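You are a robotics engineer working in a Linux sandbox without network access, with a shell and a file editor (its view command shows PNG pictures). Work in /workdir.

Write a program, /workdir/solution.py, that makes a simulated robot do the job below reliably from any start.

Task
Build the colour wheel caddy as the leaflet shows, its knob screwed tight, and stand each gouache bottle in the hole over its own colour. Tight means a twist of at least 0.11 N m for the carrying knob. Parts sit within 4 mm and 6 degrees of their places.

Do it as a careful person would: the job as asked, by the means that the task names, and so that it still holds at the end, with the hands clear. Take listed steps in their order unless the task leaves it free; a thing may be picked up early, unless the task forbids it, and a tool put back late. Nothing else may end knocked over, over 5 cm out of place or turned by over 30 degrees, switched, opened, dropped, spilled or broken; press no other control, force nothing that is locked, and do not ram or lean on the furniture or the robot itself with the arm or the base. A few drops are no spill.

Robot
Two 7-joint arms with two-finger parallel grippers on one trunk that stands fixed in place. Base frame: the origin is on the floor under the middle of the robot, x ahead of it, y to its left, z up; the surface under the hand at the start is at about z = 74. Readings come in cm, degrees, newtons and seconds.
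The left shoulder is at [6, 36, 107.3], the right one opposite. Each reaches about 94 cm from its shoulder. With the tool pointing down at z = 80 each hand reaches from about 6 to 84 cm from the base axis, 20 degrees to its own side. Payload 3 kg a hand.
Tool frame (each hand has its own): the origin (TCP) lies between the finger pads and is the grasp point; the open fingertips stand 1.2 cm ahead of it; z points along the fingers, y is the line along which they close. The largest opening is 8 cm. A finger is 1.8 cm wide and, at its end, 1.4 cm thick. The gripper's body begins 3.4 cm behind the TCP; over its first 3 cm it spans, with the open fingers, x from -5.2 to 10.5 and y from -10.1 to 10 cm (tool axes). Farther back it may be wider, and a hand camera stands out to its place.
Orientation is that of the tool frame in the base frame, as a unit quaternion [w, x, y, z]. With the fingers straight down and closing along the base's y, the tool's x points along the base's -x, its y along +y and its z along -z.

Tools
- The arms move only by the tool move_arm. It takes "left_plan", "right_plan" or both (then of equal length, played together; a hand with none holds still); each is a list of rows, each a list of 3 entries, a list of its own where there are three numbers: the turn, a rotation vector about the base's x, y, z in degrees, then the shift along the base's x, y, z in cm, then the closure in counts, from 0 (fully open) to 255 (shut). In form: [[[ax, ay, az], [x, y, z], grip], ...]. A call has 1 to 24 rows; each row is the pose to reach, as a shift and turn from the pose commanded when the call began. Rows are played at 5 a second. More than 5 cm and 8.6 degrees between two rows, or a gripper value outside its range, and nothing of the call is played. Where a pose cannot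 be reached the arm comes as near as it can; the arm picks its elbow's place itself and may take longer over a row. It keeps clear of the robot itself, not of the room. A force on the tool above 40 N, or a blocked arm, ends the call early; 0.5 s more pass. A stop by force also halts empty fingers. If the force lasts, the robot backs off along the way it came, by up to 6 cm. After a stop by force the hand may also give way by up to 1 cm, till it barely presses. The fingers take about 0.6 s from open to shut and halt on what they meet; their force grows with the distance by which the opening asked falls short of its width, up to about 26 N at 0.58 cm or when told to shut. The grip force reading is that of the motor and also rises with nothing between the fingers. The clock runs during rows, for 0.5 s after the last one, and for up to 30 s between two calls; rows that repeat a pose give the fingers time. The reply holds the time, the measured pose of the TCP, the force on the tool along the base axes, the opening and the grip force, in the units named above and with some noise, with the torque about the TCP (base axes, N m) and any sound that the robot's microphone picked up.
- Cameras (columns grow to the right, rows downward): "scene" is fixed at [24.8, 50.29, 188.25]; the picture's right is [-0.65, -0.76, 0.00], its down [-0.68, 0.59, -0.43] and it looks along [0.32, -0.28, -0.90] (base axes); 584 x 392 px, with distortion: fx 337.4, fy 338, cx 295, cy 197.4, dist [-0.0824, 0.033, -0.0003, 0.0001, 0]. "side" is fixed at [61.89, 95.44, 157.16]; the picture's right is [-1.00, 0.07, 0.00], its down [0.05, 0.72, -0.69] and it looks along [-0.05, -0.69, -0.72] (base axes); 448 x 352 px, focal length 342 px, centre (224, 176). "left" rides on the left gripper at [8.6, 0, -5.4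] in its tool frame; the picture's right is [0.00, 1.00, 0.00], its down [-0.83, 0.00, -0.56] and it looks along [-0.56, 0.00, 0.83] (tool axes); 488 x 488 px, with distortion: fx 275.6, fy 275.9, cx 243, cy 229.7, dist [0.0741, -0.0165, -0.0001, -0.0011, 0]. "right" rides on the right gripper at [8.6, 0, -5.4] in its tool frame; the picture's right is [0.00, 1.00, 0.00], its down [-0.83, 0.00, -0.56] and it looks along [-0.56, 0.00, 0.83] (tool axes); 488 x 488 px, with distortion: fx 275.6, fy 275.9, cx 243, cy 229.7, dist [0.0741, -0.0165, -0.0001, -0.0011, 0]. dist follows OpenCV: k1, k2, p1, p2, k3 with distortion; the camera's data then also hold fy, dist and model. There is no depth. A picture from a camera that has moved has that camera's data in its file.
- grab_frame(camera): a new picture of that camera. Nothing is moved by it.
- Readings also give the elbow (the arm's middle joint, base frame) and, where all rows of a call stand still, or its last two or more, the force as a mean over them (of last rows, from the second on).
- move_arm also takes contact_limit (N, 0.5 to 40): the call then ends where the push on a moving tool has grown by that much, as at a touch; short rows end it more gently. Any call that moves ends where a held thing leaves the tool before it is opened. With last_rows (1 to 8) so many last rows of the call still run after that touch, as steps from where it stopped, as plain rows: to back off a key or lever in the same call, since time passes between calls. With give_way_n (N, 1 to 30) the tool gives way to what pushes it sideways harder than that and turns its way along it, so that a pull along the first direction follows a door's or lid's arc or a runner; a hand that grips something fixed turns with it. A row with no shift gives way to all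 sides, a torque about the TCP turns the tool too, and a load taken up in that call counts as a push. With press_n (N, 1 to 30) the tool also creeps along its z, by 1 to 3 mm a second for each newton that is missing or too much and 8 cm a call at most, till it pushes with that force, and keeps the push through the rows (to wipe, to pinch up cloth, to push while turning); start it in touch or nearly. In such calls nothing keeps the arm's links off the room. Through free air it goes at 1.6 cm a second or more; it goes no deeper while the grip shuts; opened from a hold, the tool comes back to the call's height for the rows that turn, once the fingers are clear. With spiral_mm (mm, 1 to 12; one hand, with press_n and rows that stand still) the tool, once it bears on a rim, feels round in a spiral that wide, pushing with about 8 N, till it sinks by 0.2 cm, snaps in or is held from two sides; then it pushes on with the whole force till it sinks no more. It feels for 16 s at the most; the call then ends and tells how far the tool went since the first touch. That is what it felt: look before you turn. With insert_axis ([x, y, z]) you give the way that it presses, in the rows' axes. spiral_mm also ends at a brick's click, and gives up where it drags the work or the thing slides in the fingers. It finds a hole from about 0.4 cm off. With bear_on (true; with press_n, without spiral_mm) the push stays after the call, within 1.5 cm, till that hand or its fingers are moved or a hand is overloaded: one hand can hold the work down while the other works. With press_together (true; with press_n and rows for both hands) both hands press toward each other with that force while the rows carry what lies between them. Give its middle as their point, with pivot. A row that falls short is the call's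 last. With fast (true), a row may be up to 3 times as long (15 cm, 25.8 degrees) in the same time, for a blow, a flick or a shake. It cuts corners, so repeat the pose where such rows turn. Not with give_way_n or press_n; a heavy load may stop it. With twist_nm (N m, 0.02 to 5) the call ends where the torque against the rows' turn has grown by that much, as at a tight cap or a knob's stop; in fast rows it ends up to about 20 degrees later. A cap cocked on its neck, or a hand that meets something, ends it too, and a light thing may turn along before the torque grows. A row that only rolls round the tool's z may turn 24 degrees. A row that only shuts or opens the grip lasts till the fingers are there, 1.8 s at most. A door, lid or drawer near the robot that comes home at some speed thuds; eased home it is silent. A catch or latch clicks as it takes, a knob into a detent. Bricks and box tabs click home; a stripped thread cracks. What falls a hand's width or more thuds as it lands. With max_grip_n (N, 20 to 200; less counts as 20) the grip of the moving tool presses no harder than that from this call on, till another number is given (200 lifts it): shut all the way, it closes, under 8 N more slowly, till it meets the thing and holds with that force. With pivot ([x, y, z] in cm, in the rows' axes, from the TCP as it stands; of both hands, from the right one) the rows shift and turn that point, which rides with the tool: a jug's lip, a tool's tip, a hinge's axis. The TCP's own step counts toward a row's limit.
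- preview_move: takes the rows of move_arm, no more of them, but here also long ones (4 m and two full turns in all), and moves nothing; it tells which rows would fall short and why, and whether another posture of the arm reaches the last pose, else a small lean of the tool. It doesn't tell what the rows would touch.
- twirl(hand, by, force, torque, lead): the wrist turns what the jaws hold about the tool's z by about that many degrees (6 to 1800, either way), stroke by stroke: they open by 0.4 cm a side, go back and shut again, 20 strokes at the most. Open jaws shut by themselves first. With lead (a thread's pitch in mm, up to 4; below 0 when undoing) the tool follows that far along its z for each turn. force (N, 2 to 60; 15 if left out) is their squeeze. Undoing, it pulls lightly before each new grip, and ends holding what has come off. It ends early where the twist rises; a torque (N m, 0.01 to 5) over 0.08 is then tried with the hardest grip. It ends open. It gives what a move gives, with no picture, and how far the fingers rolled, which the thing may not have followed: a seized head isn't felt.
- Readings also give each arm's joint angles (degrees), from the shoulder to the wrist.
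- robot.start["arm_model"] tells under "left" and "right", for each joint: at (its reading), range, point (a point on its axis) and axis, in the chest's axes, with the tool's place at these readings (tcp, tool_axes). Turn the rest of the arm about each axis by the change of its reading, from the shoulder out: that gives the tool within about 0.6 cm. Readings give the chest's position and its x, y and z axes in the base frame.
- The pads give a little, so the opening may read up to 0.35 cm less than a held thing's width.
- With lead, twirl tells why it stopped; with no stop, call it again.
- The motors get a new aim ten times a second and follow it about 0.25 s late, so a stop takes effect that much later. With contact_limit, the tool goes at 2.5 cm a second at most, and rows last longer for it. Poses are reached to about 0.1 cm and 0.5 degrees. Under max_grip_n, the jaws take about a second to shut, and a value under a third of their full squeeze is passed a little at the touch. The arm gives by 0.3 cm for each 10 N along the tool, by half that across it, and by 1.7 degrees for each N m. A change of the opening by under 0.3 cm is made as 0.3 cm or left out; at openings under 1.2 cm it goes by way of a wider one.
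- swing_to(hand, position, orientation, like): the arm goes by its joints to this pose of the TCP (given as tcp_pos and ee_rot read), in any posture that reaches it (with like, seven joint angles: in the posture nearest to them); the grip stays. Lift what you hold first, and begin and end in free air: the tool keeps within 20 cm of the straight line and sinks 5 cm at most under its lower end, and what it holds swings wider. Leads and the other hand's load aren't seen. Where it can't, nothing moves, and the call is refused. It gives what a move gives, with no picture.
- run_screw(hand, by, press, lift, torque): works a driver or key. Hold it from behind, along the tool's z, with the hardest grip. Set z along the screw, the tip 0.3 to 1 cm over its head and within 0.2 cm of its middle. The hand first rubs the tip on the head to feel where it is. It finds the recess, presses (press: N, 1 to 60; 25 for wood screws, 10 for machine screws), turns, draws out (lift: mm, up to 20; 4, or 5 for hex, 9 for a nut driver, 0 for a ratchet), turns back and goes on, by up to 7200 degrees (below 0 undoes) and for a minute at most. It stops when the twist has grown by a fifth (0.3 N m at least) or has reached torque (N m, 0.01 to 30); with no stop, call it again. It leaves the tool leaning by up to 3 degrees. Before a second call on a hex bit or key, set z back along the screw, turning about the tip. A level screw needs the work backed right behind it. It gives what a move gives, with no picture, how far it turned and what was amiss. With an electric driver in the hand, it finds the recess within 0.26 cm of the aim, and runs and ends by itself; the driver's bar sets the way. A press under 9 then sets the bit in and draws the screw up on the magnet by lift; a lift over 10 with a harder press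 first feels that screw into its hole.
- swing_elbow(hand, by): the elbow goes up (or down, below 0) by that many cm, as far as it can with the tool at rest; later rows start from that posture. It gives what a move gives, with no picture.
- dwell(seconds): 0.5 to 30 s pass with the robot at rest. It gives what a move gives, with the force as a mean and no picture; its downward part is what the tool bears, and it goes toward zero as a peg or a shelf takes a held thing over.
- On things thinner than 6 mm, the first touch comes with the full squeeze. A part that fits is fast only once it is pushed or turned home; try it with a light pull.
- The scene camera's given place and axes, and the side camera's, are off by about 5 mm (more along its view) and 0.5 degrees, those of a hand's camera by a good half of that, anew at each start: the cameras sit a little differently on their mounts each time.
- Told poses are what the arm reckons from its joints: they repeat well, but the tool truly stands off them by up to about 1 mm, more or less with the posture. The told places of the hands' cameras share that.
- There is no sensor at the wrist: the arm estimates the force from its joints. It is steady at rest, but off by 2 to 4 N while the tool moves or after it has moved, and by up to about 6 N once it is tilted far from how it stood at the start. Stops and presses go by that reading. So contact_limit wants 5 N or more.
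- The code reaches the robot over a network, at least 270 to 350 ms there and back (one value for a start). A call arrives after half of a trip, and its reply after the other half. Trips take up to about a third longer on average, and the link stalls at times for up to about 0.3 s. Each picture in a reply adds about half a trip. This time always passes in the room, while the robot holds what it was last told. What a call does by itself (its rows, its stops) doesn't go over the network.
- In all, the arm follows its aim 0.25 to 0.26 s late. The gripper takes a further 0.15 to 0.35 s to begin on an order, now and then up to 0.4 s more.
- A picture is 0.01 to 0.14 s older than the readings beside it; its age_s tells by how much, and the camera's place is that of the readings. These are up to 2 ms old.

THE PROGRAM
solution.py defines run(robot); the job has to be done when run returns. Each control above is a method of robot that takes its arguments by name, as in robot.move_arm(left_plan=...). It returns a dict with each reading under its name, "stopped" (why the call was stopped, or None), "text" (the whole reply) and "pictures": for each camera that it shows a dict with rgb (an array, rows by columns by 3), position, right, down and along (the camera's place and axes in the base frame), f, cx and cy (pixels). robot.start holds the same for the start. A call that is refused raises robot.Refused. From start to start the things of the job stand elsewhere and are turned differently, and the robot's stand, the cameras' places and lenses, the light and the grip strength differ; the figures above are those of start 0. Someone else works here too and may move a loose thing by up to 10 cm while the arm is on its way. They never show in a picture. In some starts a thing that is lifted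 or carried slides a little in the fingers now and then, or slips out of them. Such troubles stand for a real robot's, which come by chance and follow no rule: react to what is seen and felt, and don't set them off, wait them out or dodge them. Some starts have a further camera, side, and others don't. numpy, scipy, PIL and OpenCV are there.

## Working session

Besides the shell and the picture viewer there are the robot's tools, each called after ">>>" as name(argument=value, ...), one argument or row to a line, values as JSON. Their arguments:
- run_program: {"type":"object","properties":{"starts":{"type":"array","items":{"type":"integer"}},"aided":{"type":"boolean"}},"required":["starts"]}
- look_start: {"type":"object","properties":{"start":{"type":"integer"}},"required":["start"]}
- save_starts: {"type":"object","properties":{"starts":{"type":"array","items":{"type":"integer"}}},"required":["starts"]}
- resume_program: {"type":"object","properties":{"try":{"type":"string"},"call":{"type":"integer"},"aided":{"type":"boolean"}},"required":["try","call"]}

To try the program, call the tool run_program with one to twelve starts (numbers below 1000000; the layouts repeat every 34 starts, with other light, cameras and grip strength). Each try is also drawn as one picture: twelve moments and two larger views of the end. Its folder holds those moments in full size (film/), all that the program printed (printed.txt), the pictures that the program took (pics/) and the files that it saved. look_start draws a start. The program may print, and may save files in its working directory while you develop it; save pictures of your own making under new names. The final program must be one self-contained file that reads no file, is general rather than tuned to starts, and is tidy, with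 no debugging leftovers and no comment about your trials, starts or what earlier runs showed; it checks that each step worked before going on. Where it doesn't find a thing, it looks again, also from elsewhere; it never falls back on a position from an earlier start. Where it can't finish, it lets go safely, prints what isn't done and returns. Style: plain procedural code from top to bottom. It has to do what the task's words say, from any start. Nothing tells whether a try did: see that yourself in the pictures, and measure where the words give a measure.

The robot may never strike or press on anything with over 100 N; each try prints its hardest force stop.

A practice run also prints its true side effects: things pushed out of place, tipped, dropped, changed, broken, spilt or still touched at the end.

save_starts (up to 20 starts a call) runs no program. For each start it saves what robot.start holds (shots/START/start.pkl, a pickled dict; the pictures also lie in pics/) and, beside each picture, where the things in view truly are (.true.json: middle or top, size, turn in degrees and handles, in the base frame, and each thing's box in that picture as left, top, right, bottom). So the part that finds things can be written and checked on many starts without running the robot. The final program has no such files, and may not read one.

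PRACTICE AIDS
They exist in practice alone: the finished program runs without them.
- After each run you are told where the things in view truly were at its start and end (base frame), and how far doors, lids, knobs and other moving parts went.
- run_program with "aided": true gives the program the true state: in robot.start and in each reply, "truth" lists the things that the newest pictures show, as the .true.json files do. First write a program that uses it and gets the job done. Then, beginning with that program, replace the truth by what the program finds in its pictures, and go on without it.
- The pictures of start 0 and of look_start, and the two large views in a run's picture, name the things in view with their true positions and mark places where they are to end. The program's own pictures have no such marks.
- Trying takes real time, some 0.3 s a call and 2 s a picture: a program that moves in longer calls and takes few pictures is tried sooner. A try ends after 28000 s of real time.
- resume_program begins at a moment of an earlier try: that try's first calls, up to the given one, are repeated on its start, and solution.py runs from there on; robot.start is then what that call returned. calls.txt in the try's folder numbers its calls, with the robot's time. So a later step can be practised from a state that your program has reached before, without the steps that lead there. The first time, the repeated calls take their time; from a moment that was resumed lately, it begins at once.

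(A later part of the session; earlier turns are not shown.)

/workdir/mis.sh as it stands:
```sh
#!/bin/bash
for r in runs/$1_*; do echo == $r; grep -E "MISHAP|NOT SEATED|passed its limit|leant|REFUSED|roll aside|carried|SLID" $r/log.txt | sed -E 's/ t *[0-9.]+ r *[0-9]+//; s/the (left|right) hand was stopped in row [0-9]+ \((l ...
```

>>> run_program(
  starts=[8,9,10,19,20,28,33,5,6,12],
  aided=true,
)

```text
start 8: the program ran to its end; ended at 1246 s after 667 calls; force stops 0; side effects: none; picture: runs/026_start8/film.png
truly, at the start (base frame, cm): colour wheel base middle [75.0, 2.0, 78.8], turned 84.0 degrees; spacer pillar middle [58.7, 48.2, 76.3], turned -147.0 degrees; spacer pillar middle [62.0, 27.7, 76.9], turned 108.0 degrees; spacer pillar middle [69.6, 38.1, 76.9], turned -34.0 degrees; spacer pillar middle [54.5, 13.1, 76.3], turned 88.0 degrees; guide plate middle [85.2, 33.5, 75.3], turned 177.0 degrees; red gouache bottle middle [80.9, -23.1, 79.0], turned -10.0 degrees; orange gouache bottle middle [91.1, 5.4, 79.0], turned -135.0 degrees; yellow gouache bottle middle [86.3, -29.5, 79.0], turned -49.0 degrees; green gouache bottle middle [92.0, -42.3, 75.2], turned 1.0 degrees; teal gouache bottle middle [80.6, -29.3, 79.0], turned -140.0 degrees; blue gouache bottle middle [74.4, -16.8, 79.0], turned -7.0 degrees; purple gouache bottle middle [68.9, -18.1, 79.0], turned 167.0 degrees; pink gouache bottle middle [69.3, -30.5, 79.0], turned -10.0 degrees; carrying knob middle [59.9, -17.7, 75.8], turned -30.0 degrees; caddy project board middle [75.3, 3.7, 74.5], turned -95.0 degrees
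truly, at the end (base frame, cm): colour wheel base middle [72.1, 4.5, 78.8], turned 81.0 degrees; spacer pillar middle [69.5, 2.6, 78.2], turned 83.0 degrees; spacer pillar middle [74.8, 6.4, 78.2], turned 164.0 degrees; spacer pillar middle [74.0, 1.9, 78.2], turned -121.0 degrees; spacer pillar middle [70.2, 7.1, 78.2], turned 115.0 degrees; guide plate middle [72.2, 4.5, 81.1], turned 81.0 degrees; red gouache bottle middle [65.8, 5.5, 80.2], turned 27.0 degrees; orange gouache bottle middle [91.2, 5.3, 79.0], turned -135.0 degrees; yellow gouache bottle middle [71.1, -1.9, 80.2], turned -62.0 degrees; green gouache bottle middle [92.0, -42.3, 75.2], turned 1.0 degrees; teal gouache bottle middle [80.7, -29.4, 79.0], turned -140.0 degrees; blue gouache bottle middle [74.5, -16.8, 79.0], turned -7.0 degrees; purple gouache bottle middle [69.0, -18.2, 79.0], turned 167.0 degrees; pink gouache bottle middle [69.4, -30.5, 79.0], turned -10.0 degrees; carrying knob middle [72.1, 4.5, 85.2], turned 59.0 degrees
Not done: green, orange, pink, purple, blue, teal
built 8 calls 667 real 1538

start 9: the program ran to its end; ended at 1546 s after 841 calls; force stops 0; side effects: none; picture: runs/026_start9/film.png
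truly, at the start (base frame, cm): colour wheel base middle [68.5, 6.3, 79.8], turned -118.0 degrees; spacer pillar middle [58.2, 46.8, 77.3], turned -1.0 degrees; spacer pillar middle [68.7, 46.2, 75.3], turned 174.0 degrees; spacer pillar middle [65.3, 31.0, 77.9], turned -121.0 degrees; spacer pillar middle [48.0, -4.4, 77.3], turned 64.0 degrees; guide plate middle [76.3, 29.3, 76.2], turned -97.0 degrees; red gouache bottle middle [62.7, -30.9, 80.0], turned 104.0 degrees; orange gouache bottle middle [85.4, -3.9, 80.0], turned 29.0 degrees; yellow gouache bottle middle [69.7, -30.1, 80.0], turned -30.0 degrees; green gouache bottle middle [89.8, -32.7, 76.1], turned -96.0 degrees; teal gouache bottle middle [63.4, -13.2, 80.0], turned -97.0 degrees; blue gouache bottle middle [81.8, -18.9, 80.0], turned -24.0 degrees; purple gouache bottle middle [64.1, -22.9, 80.0], turned 78.0 degrees; pink gouache bottle middle [71.2, -20.3, 80.0], turned 36.0 degrees; carrying knob middle [57.6, -15.5, 76.7], turned -83.0 degrees; caddy project board middle [70.4, 4.4, 75.5], turned -97.0 degrees
truly, at the end (base frame, cm): colour wheel base middle [68.7, 6.3, 79.8], turned -116.0 degrees; spacer pillar middle [67.6, 9.4, 79.2], turned -59.0 degrees; spacer pillar middle [65.6, 5.2, 79.2], turned 79.0 degrees; spacer pillar middle [71.7, 7.4, 79.2], turned 176.0 degrees; spacer pillar middle [69.7, 3.2, 79.2], turned 28.0 degrees; guide plate middle [68.7, 6.3, 82.2], turned -115.0 degrees; red gouache bottle middle [74.6, 3.4, 81.2], turned -166.0 degrees; orange gouache bottle middle [74.9, 8.5, 81.2], turned 78.0 degrees; yellow gouache bottle middle [71.5, 12.2, 81.2], turned 72.0 degrees; green gouache bottle middle [66.5, 12.4, 81.2], turned -35.0 degrees; teal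 gouache bottle middle [62.7, 9.1, 81.2], turned -133.0 degrees; blue gouache bottle middle [62.4, 4.1, 81.2], turned -5.0 degrees; purple gouache bottle middle [65.8, 0.4, 81.2], turned 82.0 degrees; pink gouache bottle middle [70.8, 0.2, 81.2], turned 40.0 degrees; carrying knob middle [68.7, 6.3, 86.3], turned -94.0 degrees
The caddy is built and filled.
built 14 calls 841 real 1964

start 10: the program ran to its end; ended at 1884 s after 1013 calls; force stops 0; side effects: tee was pushed out of place; picture: runs/026_start10/film.png
truly, at the start (base frame, cm): colour wheel base middle [76.6, 11.7, 78.4], turned -99.0 degrees; spacer pillar middle [53.3, 53.3, 75.9], turned 142.0 degrees; spacer pillar middle [47.4, 30.3, 75.9], turned 98.0 degrees; spacer pillar middle [39.9, 30.7, 75.9], turned 128.0 degrees; spacer pillar middle [62.6, 26.8, 76.5], turned 146.0 degrees; guide plate middle [72.3, 48.1, 74.9], turned 83.0 degrees; red gouache bottle middle [88.2, -35.4, 74.8], turned 12.0 degrees; orange gouache bottle middle [85.4, -6.9, 78.6], turned 74.0 degrees; yellow gouache bottle middle [83.6, -12.4, 78.6], turned -28.0 degrees; green gouache bottle middle [83.8, -21.2, 78.6], turned -41.0 degrees; teal gouache bottle middle [66.2, -7.8, 78.6], turned -91.0 degrees; blue gouache bottle middle [76.5, -3.5, 78.6], turned -150.0 degrees; purple gouache bottle middle [67.6, -26.2, 78.6], turned -64.0 degrees; pink gouache bottle middle [73.0, -14.9, 78.6], turned 9.0 degrees; carrying knob middle [48.3, -17.4, 74.8], turned 16.0 degrees; caddy project board middle [71.2, 10.2, 74.1], turned -91.0 degrees
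truly, at the end (base frame, cm): colour wheel base middle [75.0, 12.8, 78.4], turned -102.0 degrees; spacer pillar middle [73.2, 15.5, 77.8], turned -89.0 degrees; spacer pillar middle [77.7, 14.6, 77.8], turned 176.0 degrees; spacer pillar middle [72.3, 11.0, 77.8], turned 62.0 degrees; spacer pillar middle [76.8, 10.1, 77.8], turned 64.0 degrees; guide plate middle [75.1, 12.8, 80.8], turned -12.0 degrees; red gouache bottle middle [81.4, 11.6, 79.8], turned 114.0 degrees; orange gouache bottle middle [80.4, 16.4, 79.8], turned -176.0 degrees; yellow gouache bottle middle [76.4, 19.2, 79.8], turned -40.0 degrees; green gouache bottle middle [71.5, 18.2, 79.8], turned -59.0 degrees; teal gouache bottle middle [68.7, 14.0, 79.8], turned -148.0 degrees; blue gouache bottle middle [69.6, 9.2, 79.8], turned -39.0 degrees; purple gouache bottle middle [73.7, 6.4, 79.8], turned -150.0 degrees; pink gouache bottle middle [78.6, 7.4, 79.8], turned -37.0 degrees; carrying knob middle [75.0, 12.8, 84.9], turned 61.0 degrees
The caddy is built and filled.
built 14 calls 1013 real 3884

start 19: the program ran to its end; ended at 1599 s after 907 calls; force stops 0; side effects: none; picture: runs/026_start19/film.png
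truly, at the start (base frame, cm): colour wheel base middle [65.8, 22.5, 78.6], turned 92.0 degrees; spacer pillar middle [44.4, 45.1, 76.0], turned 55.0 degrees; spacer pillar middle [51.4, 33.8, 76.6], turned -26.0 degrees; spacer pillar middle [49.5, 42.6, 76.6], turned 119.0 degrees; spacer pillar middle [60.9, 1.0, 76.6], turned -24.0 degrees; guide plate middle [68.2, 51.5, 74.9], turned 20.0 degrees; red gouache bottle middle [92.5, -19.6, 74.8], turned 93.0 degrees; orange gouache bottle middle [80.8, 15.2, 78.8], turned -43.0 degrees; yellow gouache bottle middle [91.7, -10.9, 74.8], turned 92.0 degrees; green gouache bottle middle [79.8, -31.8, 75.3], turned -85.0 degrees; teal gouache bottle middle [69.0, -7.4, 78.8], turned 113.0 degrees; blue gouache bottle middle [79.5, 2.7, 78.8], turned 5.0 degrees; purple gouache bottle middle [78.6, -6.9, 78.8], turned -89.0 degrees; pink gouache bottle middle [65.3, -20.6, 78.8], turned -23.0 degrees; carrying knob middle [44.0, -7.5, 74.8], turned -16.0 degrees; caddy project board middle [67.5, 14.9, 74.1], turned -87.0 degrees
truly, at the end (base frame, cm): colour wheel base middle [65.9, 22.5, 78.6], turned 93.0 degrees; spacer pillar middle [63.6, 19.9, 78.0], turned -67.0 degrees; spacer pillar middle [68.4, 20.2, 78.0], turned -49.0 degrees; spacer pillar middle [68.2, 25.0, 78.0], turned 147.0 degrees; spacer pillar middle [63.5, 24.7, 78.0], turned -15.0 degrees; guide plate middle [65.9, 22.4, 81.0], turned 3.0 degrees; red gouache bottle middle [59.2, 22.1, 80.1], turned 18.0 degrees; orange gouache bottle middle [61.3, 17.4, 80.1], turned 70.0 degrees; yellow gouache bottle middle [66.2, 15.7, 80.1], turned 180.0 degrees; green gouache bottle middle [70.9, 17.8, 80.1], turned 53.0 degrees; teal gouache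 bottle middle [72.6, 22.7, 80.1], turned 12.0 degrees; blue gouache bottle middle [70.4, 27.4, 80.1], turned -102.0 degrees; purple gouache bottle middle [65.6, 29.2, 80.1], turned -121.0 degrees; pink gouache bottle middle [60.9, 27.0, 80.1], turned -14.0 degrees; carrying knob middle [65.9, 22.5, 85.4], turned -73.0 degrees
The caddy is built and filled.
built 14 calls 907 real 2129

start 20: the program ran to its end; ended at 1362 s after 761 calls; force stops 0; side effects: none; picture: runs/026_start20/film.png
truly, at the start (base frame, cm): colour wheel base middle [70.3, 18.3, 78.8], turned -84.0 degrees; spacer pillar middle [55.2, 55.5, 76.4], turned -106.0 degrees; spacer pillar middle [51.4, 45.6, 76.4], turned 69.0 degrees; spacer pillar middle [56.1, 37.4, 77.0], turned 96.0 degrees; spacer pillar middle [55.1, 5.0, 74.5], turned -79.0 degrees; guide plate middle [74.6, 54.6, 75.4], turned 42.0 degrees; red gouache bottle middle [79.3, -5.2, 79.0], turned -27.0 degrees; orange gouache bottle middle [84.9, 24.3, 79.0], turned 18.0 degrees; yellow gouache bottle middle [71.3, -13.5, 79.0], turned -111.0 degrees; green gouache bottle middle [89.8, -18.7, 78.5], turned -43.0 degrees; teal gouache bottle middle [69.5, 0.5, 79.0], turned -84.0 degrees; blue gouache bottle middle [81.0, 0.9, 79.0], turned -153.0 degrees; purple gouache bottle middle [80.4, -20.1, 78.5], turned -50.0 degrees; pink gouache bottle middle [88.7, -5.5, 79.0], turned -150.0 degrees; carrying knob middle [68.3, -6.0, 75.9], turned 164.0 degrees; caddy project board middle [72.2, 18.5, 74.7], turned -84.0 degrees
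truly, at the end (base frame, cm): colour wheel base middle [70.4, 18.4, 78.8], turned -77.0 degrees; spacer pillar middle [73.1, 16.8, 78.3], turned -154.0 degrees; spacer pillar middle [68.7, 15.7, 78.3], turned -4.0 degrees; spacer pillar middle [67.7, 20.1, 78.3], turned -106.0 degrees; spacer pillar middle [72.1, 21.1, 78.3], turned -38.0 degrees; guide plate middle [70.4, 18.5, 81.1], turned 13.0 degrees; red gouache bottle middle [76.6, 19.9, 80.2], turned -134.0 degrees; orange gouache bottle middle [73.7, 23.7, 80.2], turned -109.0 degrees; yellow gouache bottle middle [69.0, 24.6, 80.2], turned -105.0 degrees; green gouache bottle middle [65.0, 21.7, 80.2], turned 6.0 degrees; teal gouache bottle middle [64.3, 16.9, 80.2], turned -176.0 degrees; blue gouache bottle middle [67.1, 13.1, 80.2], turned -34.0 degrees; purple gouache bottle middle [71.8, 12.2, 80.2], turned 24.0 degrees; pink gouache bottle middle [75.8, 15.1, 80.2], turned 27.0 degrees; carrying knob middle [70.4, 18.4, 85.2], turned -81.0 degrees
The caddy is built and filled.
built 14 calls 761 real 1657

start 28: the program ran to its end; ended at 1449 s after 680 calls; force stops 0; side effects: none; picture: runs/026_start28/film.png
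truly, at the start (base frame, cm): colour wheel base middle [65.4, -4.9, 79.1], turned -95.0 degrees; spacer pillar middle [49.7, 37.0, 76.6], turned -99.0 degrees; spacer pillar middle [61.5, 36.6, 76.6], turned -32.0 degrees; spacer pillar middle [48.2, 18.6, 76.6], turned -155.0 degrees; spacer pillar middle [44.9, -17.2, 76.6], turned -29.0 degrees; guide plate middle [76.6, 25.0, 75.5], turned -6.0 degrees; red gouache bottle middle [64.9, -37.4, 79.3], turned 26.0 degrees; orange gouache bottle middle [69.4, -24.2, 79.3], turned -165.0 degrees; yellow gouache bottle middle [72.5, -35.2, 79.3], turned 62.0 degrees; green gouache bottle middle [61.7, -50.3, 75.4], turned -5.0 degrees; teal gouache bottle middle [61.2, -18.5, 79.3], turned 30.0 degrees; blue gouache bottle middle [82.2, -10.1, 79.3], turned 148.0 degrees; purple gouache bottle middle [80.9, -34.4, 79.3], turned -128.0 degrees; pink gouache bottle middle [64.9, -50.6, 76.1], turned 178.0 degrees; carrying knob middle [50.9, -28.9, 76.0], turned -79.0 degrees; painted t-shirt middle [68.1, -59.2, 76.7], its own corners (two of the hem, then the upper outer ends) [[68.5, -51.2, 73.9], [68.5, -58.7, 73.9], [58.0, -63.2, 73.9], [76.4, -54.3, 73.9]], the middle of its top edge [65.3, -67.3, 74.3], 20% lying open
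truly, at the end (base frame, cm): colour wheel base middle [65.8, -4.9, 79.1], turned -95.0 degrees; spacer pillar middle [68.3, -2.8, 78.5], turned -54.0 degrees; spacer pillar middle [63.2, -7.1, 78.5], turned -162.0 degrees; spacer pillar middle [67.9, -7.5, 78.5], turned 47.0 degrees; spacer pillar middle [63.6, -2.4, 78.5], turned 46.0 degrees; guide plate middle [65.8, -4.9, 81.5], turned -5.0 degrees; red gouache bottle middle [72.4, -5.5, 80.6], turned 156.0 degrees; orange gouache bottle middle [70.9, -0.6, 80.6], turned -124.0 degrees; yellow gouache bottle middle [66.4, 1.8, 80.6], turned 147.0 degrees; green gouache bottle middle [43.9, 0.0, 75.4], turned 90.0 degrees; teal gouache bottle middle [61.3, -18.6, 79.3], turned 30.0 degrees; blue gouache bottle middle [82.3, -10.1, 79.3], turned 148.0 degrees; purple gouache bottle middle [81.0, -34.4, 79.3], turned -128.0 degrees; pink gouache bottle middle [64.9, -50.6, 76.0], turned 178.0 degrees; carrying knob middle [65.8, -4.9, 85.8], turned -9.0 degrees
Not done: green, pink, purple, blue, teal
built 9 calls 680 real 1907

start 33: the program ran to its end; ended at 1280 s after 702 calls; force stops 0; side effects: none; picture: runs/026_start33/film.png
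truly, at the start (base frame, cm): colour wheel base middle [79.6, 9.8, 79.6], turned 94.0 degrees; spacer pillar middle [57.0, 43.9, 77.2], turned 35.0 degrees; spacer pillar middle [56.1, 29.7, 77.2], turned 0.0 degrees; spacer pillar middle [57.2, 24.2, 77.2], turned -115.0 degrees; spacer pillar middle [49.9, -5.1, 77.2], turned 165.0 degrees; guide plate middle [77.9, 39.9, 76.1], turned 36.0 degrees; red gouache bottle middle [92.8, -27.6, 76.0], turned -94.0 degrees; orange gouache bottle middle [77.4, -10.4, 79.8], turned -175.0 degrees; yellow gouache bottle middle [68.6, -27.1, 79.8], turned -137.0 degrees; green gouache bottle middle [79.8, -22.5, 79.8], turned 15.0 degrees; teal gouache bottle middle [73.4, -20.8, 79.8], turned -50.0 degrees; blue gouache bottle middle [71.5, -12.7, 79.8], turned 22.0 degrees; purple gouache bottle middle [86.2, -20.2, 79.8], turned -40.0 degrees; pink gouache bottle middle [76.7, -33.2, 79.8], turned 123.0 degrees; carrying knob middle [62.1, -17.3, 76.6], turned 44.0 degrees; caddy project board middle [73.0, 3.3, 75.4], turned -92.0 degrees
truly, at the end (base frame, cm): colour wheel base middle [74.8, 12.9, 79.6], turned 94.0 degrees; spacer pillar middle [76.8, 15.3, 79.0], turned -81.0 degrees; spacer pillar middle [72.4, 14.9, 79.0], turned 9.0 degrees; spacer pillar middle [77.2, 10.8, 79.0], turned -161.0 degrees; spacer pillar middle [72.7, 10.5, 79.0], turned 113.0 degrees; guide plate middle [74.8, 12.8, 81.9], turned 4.0 degrees; red gouache bottle middle [51.0, 10.1, 76.0], turned 90.0 degrees; orange gouache bottle middle [70.6, 8.0, 81.0], turned -96.0 degrees; yellow gouache bottle middle [75.2, 6.5, 81.0], turned -105.0 degrees; green gouache bottle middle [79.6, 8.7, 81.0], turned -22.0 degrees; teal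 gouache bottle middle [73.5, -20.8, 79.8], turned -50.0 degrees; blue gouache bottle middle [71.5, -12.7, 79.8], turned 22.0 degrees; purple gouache bottle middle [46.0, 0.0, 79.2], turned -25.0 degrees; pink gouache bottle middle [76.7, -33.2, 79.8], turned 123.0 degrees; carrying knob middle [74.8, 12.9, 85.9], turned 9.0 degrees
Not done: red, pink, purple, blue, teal
built 9 calls 702 real 1417

start 5: the program ran to its end; ended at 1519 s after 836 calls; force stops 0; side effects: none; picture: runs/026_start5/film.png
truly, at the start (base frame, cm): colour wheel base middle [66.8, 13.9, 80.0], turned -87.0 degrees; spacer pillar middle [53.0, 54.3, 77.4], turned 47.0 degrees; spacer pillar middle [57.9, 49.5, 78.0], turned -154.0 degrees; spacer pillar middle [51.7, 41.6, 78.0], turned 50.0 degrees; spacer pillar middle [39.8, 21.1, 77.4], turned -44.0 degrees; guide plate middle [73.1, 45.1, 76.3], turned -151.0 degrees; red gouache bottle middle [85.9, -15.8, 80.2], turned 128.0 degrees; orange gouache bottle middle [77.0, -5.9, 80.2], turned -171.0 degrees; yellow gouache bottle middle [79.8, -22.1, 80.2], turned -140.0 degrees; green gouache bottle middle [67.3, -23.9, 80.2], turned -101.0 degrees; teal gouache bottle middle [70.8, -8.8, 80.2], turned -157.0 degrees; blue gouache bottle middle [85.1, 8.7, 80.2], turned -88.0 degrees; purple gouache bottle middle [78.3, -14.2, 80.2], turned -120.0 degrees; pink gouache bottle middle [93.1, -31.5, 76.2], turned -174.0 degrees; carrying knob middle [65.4, -18.5, 76.8], turned -37.0 degrees; painted t-shirt middle [76.6, -39.5, 77.8], its own corners (two of the hem, then the upper outer ends) [[75.8, -31.7, 74.8], [76.9, -38.8, 74.8], [67.0, -44.9, 74.8], [83.9, -33.8, 74.8]], the middle of its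 top edge [74.7, -48.0, 75.1], 20% lying open
truly, at the end (base frame, cm): colour wheel base middle [66.8, 13.8, 80.0], turned -87.0 degrees; spacer pillar middle [64.3, 16.0, 79.4], turned 25.0 degrees; spacer pillar middle [69.1, 16.3, 79.4], turned -141.0 degrees; spacer pillar middle [69.3, 11.5, 79.4], turned -13.0 degrees; spacer pillar middle [64.5, 11.3, 79.4], turned -76.0 degrees; guide plate middle [66.8, 13.8, 82.5], turned -177.0 degrees; red gouache bottle middle [73.5, 14.1, 81.5], turned 147.0 degrees; orange gouache bottle middle [71.3, 18.7, 81.5], turned 72.0 degrees; yellow gouache bottle middle [66.5, 20.5, 81.5], turned 172.0 degrees; green gouache bottle middle [61.8, 18.3, 81.5], turned -28.0 degrees; teal gouache bottle middle [60.0, 13.5, 81.5], turned -140.0 degrees; blue gouache bottle middle [62.3, 8.7, 81.5], turned -5.0 degrees; purple gouache bottle middle [67.1, 7.0, 81.5], turned -87.0 degrees; pink gouache bottle middle [71.8, 9.2, 81.5], turned 18.0 degrees; carrying knob middle [66.8, 13.8, 86.8], turned -81.0 degrees
The caddy is built and filled.
built 14 calls 836 real 2047

start 6: the program ran to its end; ended at 1334 s after 765 calls; force stops 0; side effects: none; picture: runs/026_start6/film.png
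truly, at the start (base frame, cm): colour wheel base middle [64.6, -1.7, 79.8], turned -87.0 degrees; spacer pillar middle [33.0, 36.7, 77.2], turned 19.0 degrees; spacer pillar middle [43.0, 21.5, 77.2], turned -143.0 degrees; spacer pillar middle [46.9, 24.0, 77.2], turned 30.0 degrees; spacer pillar middle [48.3, 3.5, 77.2], turned 82.0 degrees; guide plate middle [65.3, 27.9, 76.1], turned -177.0 degrees; red gouache bottle middle [91.4, -36.1, 76.0], turned -85.0 degrees; orange gouache bottle middle [79.4, -16.9, 80.0], turned -42.0 degrees; yellow gouache bottle middle [62.4, -19.4, 80.0], turned 173.0 degrees; green gouache bottle middle [72.1, -31.2, 80.0], turned 104.0 degrees; teal gouache bottle middle [73.0, -25.6, 80.0], turned 62.0 degrees; blue gouache bottle middle [81.3, -1.5, 80.0], turned -158.0 degrees; purple gouache bottle middle [66.3, -26.1, 80.0], turned 86.0 degrees; pink gouache bottle middle [65.8, -31.4, 80.0], turned 60.0 degrees; carrying knob middle [59.3, -26.4, 76.7], turned 50.0 degrees; caddy project board middle [66.1, 1.5, 75.4], turned -87.0 degrees
truly, at the end (base frame, cm): colour wheel base middle [64.6, -1.7, 79.8], turned -86.0 degrees; spacer pillar middle [66.9, 0.8, 79.2], turned 48.0 degrees; spacer pillar middle [67.2, -3.9, 79.2], turned -60.0 degrees; spacer pillar middle [62.1, 0.5, 79.2], turned -167.0 degrees; spacer pillar middle [62.4, -4.3, 79.2], turned 46.0 degrees; guide plate middle [64.6, -1.8, 82.3], turned -176.0 degrees; red gouache bottle middle [71.3, -1.4, 81.3], turned 87.0 degrees; orange gouache bottle middle [69.1, 3.3, 81.3], turned -114.0 degrees; yellow gouache bottle middle [64.3, 5.0, 81.3], turned -168.0 degrees; green gouache bottle middle [59.6, 2.6, 81.3], turned 64.0 degrees; teal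 gouache bottle middle [57.9, -2.2, 81.3], turned 95.0 degrees; blue gouache bottle middle [60.2, -6.8, 81.3], turned -174.0 degrees; purple gouache bottle middle [65.1, -8.5, 81.3], turned 31.0 degrees; pink gouache bottle middle [69.7, -6.2, 81.3], turned -155.0 degrees; carrying knob middle [64.6, -1.7, 86.6], turned 140.0 degrees
The caddy is built and filled.
built 14 calls 765 real 1627

start 12: the program ran to its end; ended at 1540 s after 855 calls; force stops 0; side effects: none; picture: runs/026_start12/film.png
truly, at the start (base frame, cm): colour wheel base middle [70.6, 14.6, 80.0], turned -175.0 degrees; spacer pillar middle [54.5, 51.7, 77.6], turned 54.0 degrees; spacer pillar middle [39.9, 32.4, 77.6], turned 103.0 degrees; spacer pillar middle [39.9, 40.2, 77.6], turned 80.0 degrees; spacer pillar middle [47.7, 12.8, 77.6], turned 137.0 degrees; guide plate middle [67.6, 40.7, 76.5], turned 89.0 degrees; red gouache bottle middle [74.7, -27.3, 79.6], turned 38.0 degrees; orange gouache bottle middle [75.1, -3.5, 80.2], turned 128.0 degrees; yellow gouache bottle middle [74.7, -21.0, 80.2], turned 164.0 degrees; green gouache bottle middle [65.7, -18.6, 80.2], turned -117.0 degrees; teal gouache bottle middle [81.8, -16.2, 80.2], turned 175.0 degrees; blue gouache bottle middle [62.6, -3.7, 80.2], turned -144.0 degrees; purple gouache bottle middle [62.0, -32.1, 76.4], turned -177.0 degrees; pink gouache bottle middle [88.5, -17.7, 79.6], turned -28.0 degrees; carrying knob middle [55.1, -10.5, 77.0], turned 56.0 degrees; caddy project board middle [65.6, 12.8, 75.8], turned -89.0 degrees
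truly, at the end (base frame, cm): colour wheel base middle [67.6, 14.3, 80.0], turned -173.0 degrees; spacer pillar middle [65.1, 16.3, 79.4], turned 36.0 degrees; spacer pillar middle [70.1, 12.4, 79.4], turned 41.0 degrees; spacer pillar middle [69.5, 16.9, 79.4], turned 98.0 degrees; spacer pillar middle [65.6, 11.8, 79.4], turned 65.0 degrees; guide plate middle [67.6, 14.3, 82.4], turned 8.0 degrees; red gouache bottle middle [68.4, 7.9, 81.4], turned 62.0 degrees; orange gouache bottle middle [72.7, 10.4, 81.4], turned -15.0 degrees; yellow gouache bottle middle [74.0, 15.1, 81.4], turned -159.0 degrees; green gouache bottle middle [71.5, 19.4, 81.4], turned 112.0 degrees; teal gouache bottle middle [66.8, 20.6, 81.4], turned 137.0 degrees; blue gouache bottle middle [62.5, 18.2, 81.4], turned -111.0 degrees; purple gouache bottle middle [61.2, 13.5, 81.4], turned -106.0 degrees; pink gouache bottle middle [63.7, 9.2, 81.4], turned -25.0 degrees; carrying knob middle [67.6, 14.3, 86.5], turned 173.0 degrees
The caddy is built and filled.
built 14 calls 855 real 1984
```

```bash
cd /workdir && ./mis.sh 026 125 | grep -v SLID
```

```text
== runs/026_start10
  88 carried [-2.05  1.   -0.  ] [-1.99  0.96  0.02]
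 525 PLAN roll aside bottle red [ 88.25 -35.33  74.7 ] {'cost': (-12.52413855999499), 'hand': 'right', 'P': ([ 90.27, -33.32,
 598 MISHAP the bottle is not where it was
 712 MISHAP the bottle does not go in
 842 MISHAP a bottle nearby may have moved
 926 MISHAP the bottle is not where it was
== runs/026_start12
  94 carried [-2.92 -0.1  -0.  ] [-2.92 -0.11  0.05]
 309 MISHAP the held thing left the tool
== runs/026_start19
== runs/026_start20
 519 MISHAP the grip on the bottle missed
== runs/026_start28
 128 MISHAP the right arm's swing was stopped (stopped (right hand): the held thing left the tool
 539 PLAN roll aside bottle green [ 61.82 -50.35  75.4 ] {'cost': (-8.753961538408548), 'hand': 'right', 'P': ([ 61.95, -48.7
 553 PLAN roll aside bottle green [ 61.8  -50.34  75.4 ] {'cost': (-8.764852914448808), 'hand': 'right', 'P': ([ 61.93, -48.7
 567 PLAN roll aside bottle green [ 61.78 -50.33  75.4 ] {'cost': (-8.760374978466936), 'hand': 'right', 'P': ([ 61.91, -48.7
 581 PLAN roll aside bottle green [ 61.78 -50.35  75.4 ] {'cost': (-8.761564507947988), 'hand': 'right', 'P': ([ 61.92, -48.7
 595 PLAN roll aside bottle green [ 61.8  -50.35  75.4 ] {'cost': (-8.770250102380622), 'hand': 'right', 'P': ([ 61.94, -48.7
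 609 PLAN roll aside bottle green [ 61.78 -50.34  75.4 ] {'cost': (-8.717574394163009), 'hand': 'right', 'P': ([ 61.92, -48.7
 623 PLAN roll aside bottle green [ 61.81 -50.32  75.4 ] {'cost': (-8.763078015241701), 'hand': 'right', 'P': ([ 61.95, -48.7
 637 PLAN roll aside bottle green [ 61.81 -50.31  75.4 ] {'cost': (-8.73954681883717), 'hand': 'right', 'P': ([ 61.95, -48.74
== runs/026_start33
  86 carried [-4.93  2.96 -0.  ] [-4.88  3.03  0.01]
 541 MISHAP the held thing left the tool
== runs/026_start5
 728 PLAN roll aside bottle pink [ 93.14 -31.44  76.15] {'cost': (-10.184244571382065), 'hand': 'right', 'P': ([ 94.97, -29.6
== runs/026_start6
 557 MISHAP no clear way for the right hand
== runs/026_start8
  84 carried [-4.    2.08 -0.  ] [-4.04  2.1   0.03]
 241 MISHAP the left arm's swing was stopped (stopped (left hand): the held thing left the tool
 352 MISHAP the knob has shifted too far in the fingers
 579 move_arm {} l [90.96, 5.7, 89.73] F [-0.5, -0.5, -0.6] w 4.19 STOP stopped in row 4 (left hand): the arm was blocked (fo
 580 MISHAP the left arm touched something
 598 move_arm {} l [91.49, 5.11, 88.65] F [-1.7, -0.8, -0.7] w 4.19 STOP stopped in row 4 (left hand): the arm was blocked (f
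 599 move_arm {} l [91.46, 5.2, 91.37] F [-1.1, -0.4, -0.6] w 4.19  {'the left forearm leant on something, up to 11 N': '', '
 599 MISHAP the left arm touched something
 628 MISHAP the bottle is not where it was
 646 move_arm {} l [91.6, 5.28, 88.55] F [-0.1, -1.7, -0.5] w 4.19 STOP stopped in row 4 (left hand): the arm was blocked (fo
 647 move_arm {} l [91.39, 5.28, 91.13] F [0.0, -1.0, -0.3] w 4.19  {'the left forearm leant on something, up to 15 N': '', '
 647 MISHAP the left arm touched something
 665 MISHAP the bottle is not where it was
== runs/026_start9
 208 MISHAP the held thing left the tool
 230 PLAN roll aside pillar None [65.95 35.65 75.8 ] {'cost': (-7.324456539945955), 'hand': 'left', 'P': ([66.49, 34.58, 77.7
```

```bash
cd /workdir && wc -l src/* && cat build.py dbg.py ed.py mis.sh sm.sh && ls -d 026*
```

```text
   170 src/a_head.py
   183 src/b_vision.py
   398 src/c_find.py
   290 src/d_arm.py
   277 src/e_stock.py
   601 src/f_handle.py
   161 src/g_run.py
  2080 total
import glob,sys
# build.py [final] [checkpoint.pkl] [experiment.py]
src=''.join(open(f).read() for f in sorted(glob.glob('/workdir/src/*.py')))
if 'final' in sys.argv:
    src='\n'.join(l for l in src.split('\n') if not l.endswith('#D')).replace('  #F','')
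else:
    src='\n'.join(l for l in src.split('\n') if not l.endswith('#F'))
    d=open('/workdir/dbg.py').read()
    for a in sys.argv[1:]:
        if a.endswith('.pkl'): d=d.replace('RESUME = None','RESUME = %r'%('/workdir/runs/'+a))
        if a.endswith('.py'): d+='\n'+open(a).read()
    src+=d
compile(src,'solution.py','exec'); open('/workdir/solution.py','w').write(src); print(len(src.split('\n')),'lines')

# ---- development aids
import pickle, time, os
np.set_printoptions(precision=2, suppress=True, linewidth=200)
DBG = dict(n=0, log=None, truth=[], dumps=0, t0=time.time())
RESUME = None


def note(*a, brief=0, count=0, loud=0):
    if DBG["log"] is None:
        DBG["log"] = open("log.txt", "w", buffering=1)
    r = state.get("reading", {})
    if brief or count:
        DBG["n"] += 1
    if brief:
        h = a[1].get("hand") or DBG.get("hand", "left")
        a = (*a, *[x for h in HANDS if norm(np.array(r[h + "_tcp_pos"]) - park_place(h)) > 2 for x in (h[0], r[h + "_tcp_pos"], "F", r.get(h + "_mean force", r[h + "_wrist_force"]), "w", r[h + "_gripper_width"])], "STOP " + str(r["stopped"]) if r["stopped"] else "",
             {k: v for k, v in r.items() if not k.startswith(("left_", "right_", "chest", "left joints", "right joints", "stopped")) and k not in ("t", "text", "truth", "pictures", "stopped")} or "")
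    line = "%4d t%6.1f r%4.0f " % (DBG["n"], r.get("t", 0), time.time() - DBG["t0"]) + " ".join(str(x) for x in a).replace("np.float64", "").replace("np.int64", "").replace("array", "")
    DBG["log"].write(line + "\n")
    if loud > 1:
        print(line)


def truth_error(t):
    c = [x for x in DBG["truth"] if t["kind"] in x["name"]]
    if not c:
        return ""
    m = middle(t) + state["scale"] * {"plate": 0.5, "base": 2.6}.get(t["kind"], 0) * t["R"][:, 2]
    x = min(c, key=lambda x: norm(m - x["centre"]))
    return "TRUE[%s e%s tilt %.1f/%s]" % (x["name"].split()[0], m - x["centre"], tilt(t), x["tilt"])


def small(v):
    if isinstance(v, dict) and "image" in v:
        return dict({k: x for k, x in v.items() if k not in ("mask", "masked")}, image=np.round(v["image"]).astype(np.uint8))
    return type(v)(small(x) for x in v) if isinstance(v, (list, tuple)) else v


def dump(tag, data):
    DBG["dumps"] += 1
    pickle.dump((small(data), {k: v for k, v in state.items() if k not in ("robot", "cloth")}, DBG["truth"]), open("d_%s_%04d.pkl" % (tag, DBG["n"]), "wb"))


def checkpoint(tag):
    note("CHECKPOINT", tag)
    pickle.dump(({k: (np.float16(v) if k == "cloth" else v) for k, v in state.items() if k != "robot"}, DBG["n"]), open("c_%04d.pkl" % DBG["n"], "wb"))
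    DBG.setdefault("tags", []).append(tag)
    return DBG["tags"][-10:] == [tag] * 10


def resume(robot):
    grab = robot.grab_frame
    DBG["truth"] = robot.start.get("truth", [])

    def spy(**k):
        r = grab(**k)
        new = DBG["new"] = r.get("truth", [])
        DBG["truth"] = new + [x for x in DBG["truth"] if not any(x["name"] == y["name"] and ("pillar" not in x["name"] or norm(np.array(x["centre"]) - y["centre"]) < 6) for y in new)]
        return r
    robot.grab_frame = spy
    if RESUME:
        st, DBG["n"] = pickle.load(open(RESUME, "rb"))
        state.update(st, cloth=np.float32(st["cloth"]))
    return RESUME


def from_dump(robot, path):
    resume(robot)
    data, st, DBG["truth"] = pickle.load(open("/workdir/runs/" + path, "rb"))
    state.update(st, robot=robot, cloth=np.zeros(GRID.shape[:2], np.float32))
    if "left_tcp_pos" in robot.start:
        state["reading"] = robot.start
    return data


def tr(kind, near):
    x = min([x for x in DBG["new"] if kind in x["name"]] + [dict(centre=[0, 0, 0], tilt=99)], key=lambda x: norm(np.array(x["centre"]) - near))
    return x["centre"], x["tilt"]


def brief(*kinds):
    return " ".join("%s%s/%s/%s" % (x["name"].split()[-1][:3], x["centre"], x["tilt"], x.get("turn", x.get("yaw"))) for k in kinds for x in DBG["new"] if k in x["name"])


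def report():
    print("built", len(state["built"]), "calls", DBG["n"], "real %.0f" % (time.time() - DBG["t0"]))
A,B,C,D,E_,F,G=['/workdir/src/'+x for x in 'a_head.py b_vision.py c_find.py d_arm.py e_stock.py f_handle.py g_run.py'.split()]
def sub(f,a,b,n=1):
    s=open(f).read(); assert s.count(a)>=1,(f,a); open(f,'w').write(s.replace(a,b) if n==0 else s.replace(a,b,n))
import re
def span(s,name):
    a=s.index('\ndef %s('%name)+1; m=re.search(r'\n\n\n(?=def |# ---)',s[a:]); return a,(a+m.start()+1 if m else len(s.rstrip('\n'))+1)
def fn(f,name,new):
    s=open(f).read(); a,b=span(s,name); new=new.strip('\n')+'\n'
    open(f,'w').write(s[:a]+new+s[b:] if new.strip() else s[:a]+s[b+2:])
def show(f,name):
    s=open(f).read(); a,b=span(s,name); print(s[a:b])
#!/bin/bash
for r in runs/$1_*; do echo == $r; grep -E "MISHAP|NOT SEATED|passed its limit|leant|REFUSED|roll aside|carried|SLID" $r/log.txt | sed -E 's/ t *[0-9.]+ r *[0-9]+//; s/the (left|right) hand was stopped in row [0-9]+ \((left|right) hand\): //; s/; the commanded.*//; s/ at call.*//' | cut -c1-${2:-140}; done
#!/bin/bash
python3 lg.py $1 ${2:-0} ${3:-9999} | grep -E "PLAN|MISHAP|feel|SLID|NOT SEAT|STOP|heard" | grep -v "torque grew" | sed -e 's/ tool \[.*//' | cut -c1-${4:-170}ls: cannot access '026*': No such file or directory
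```

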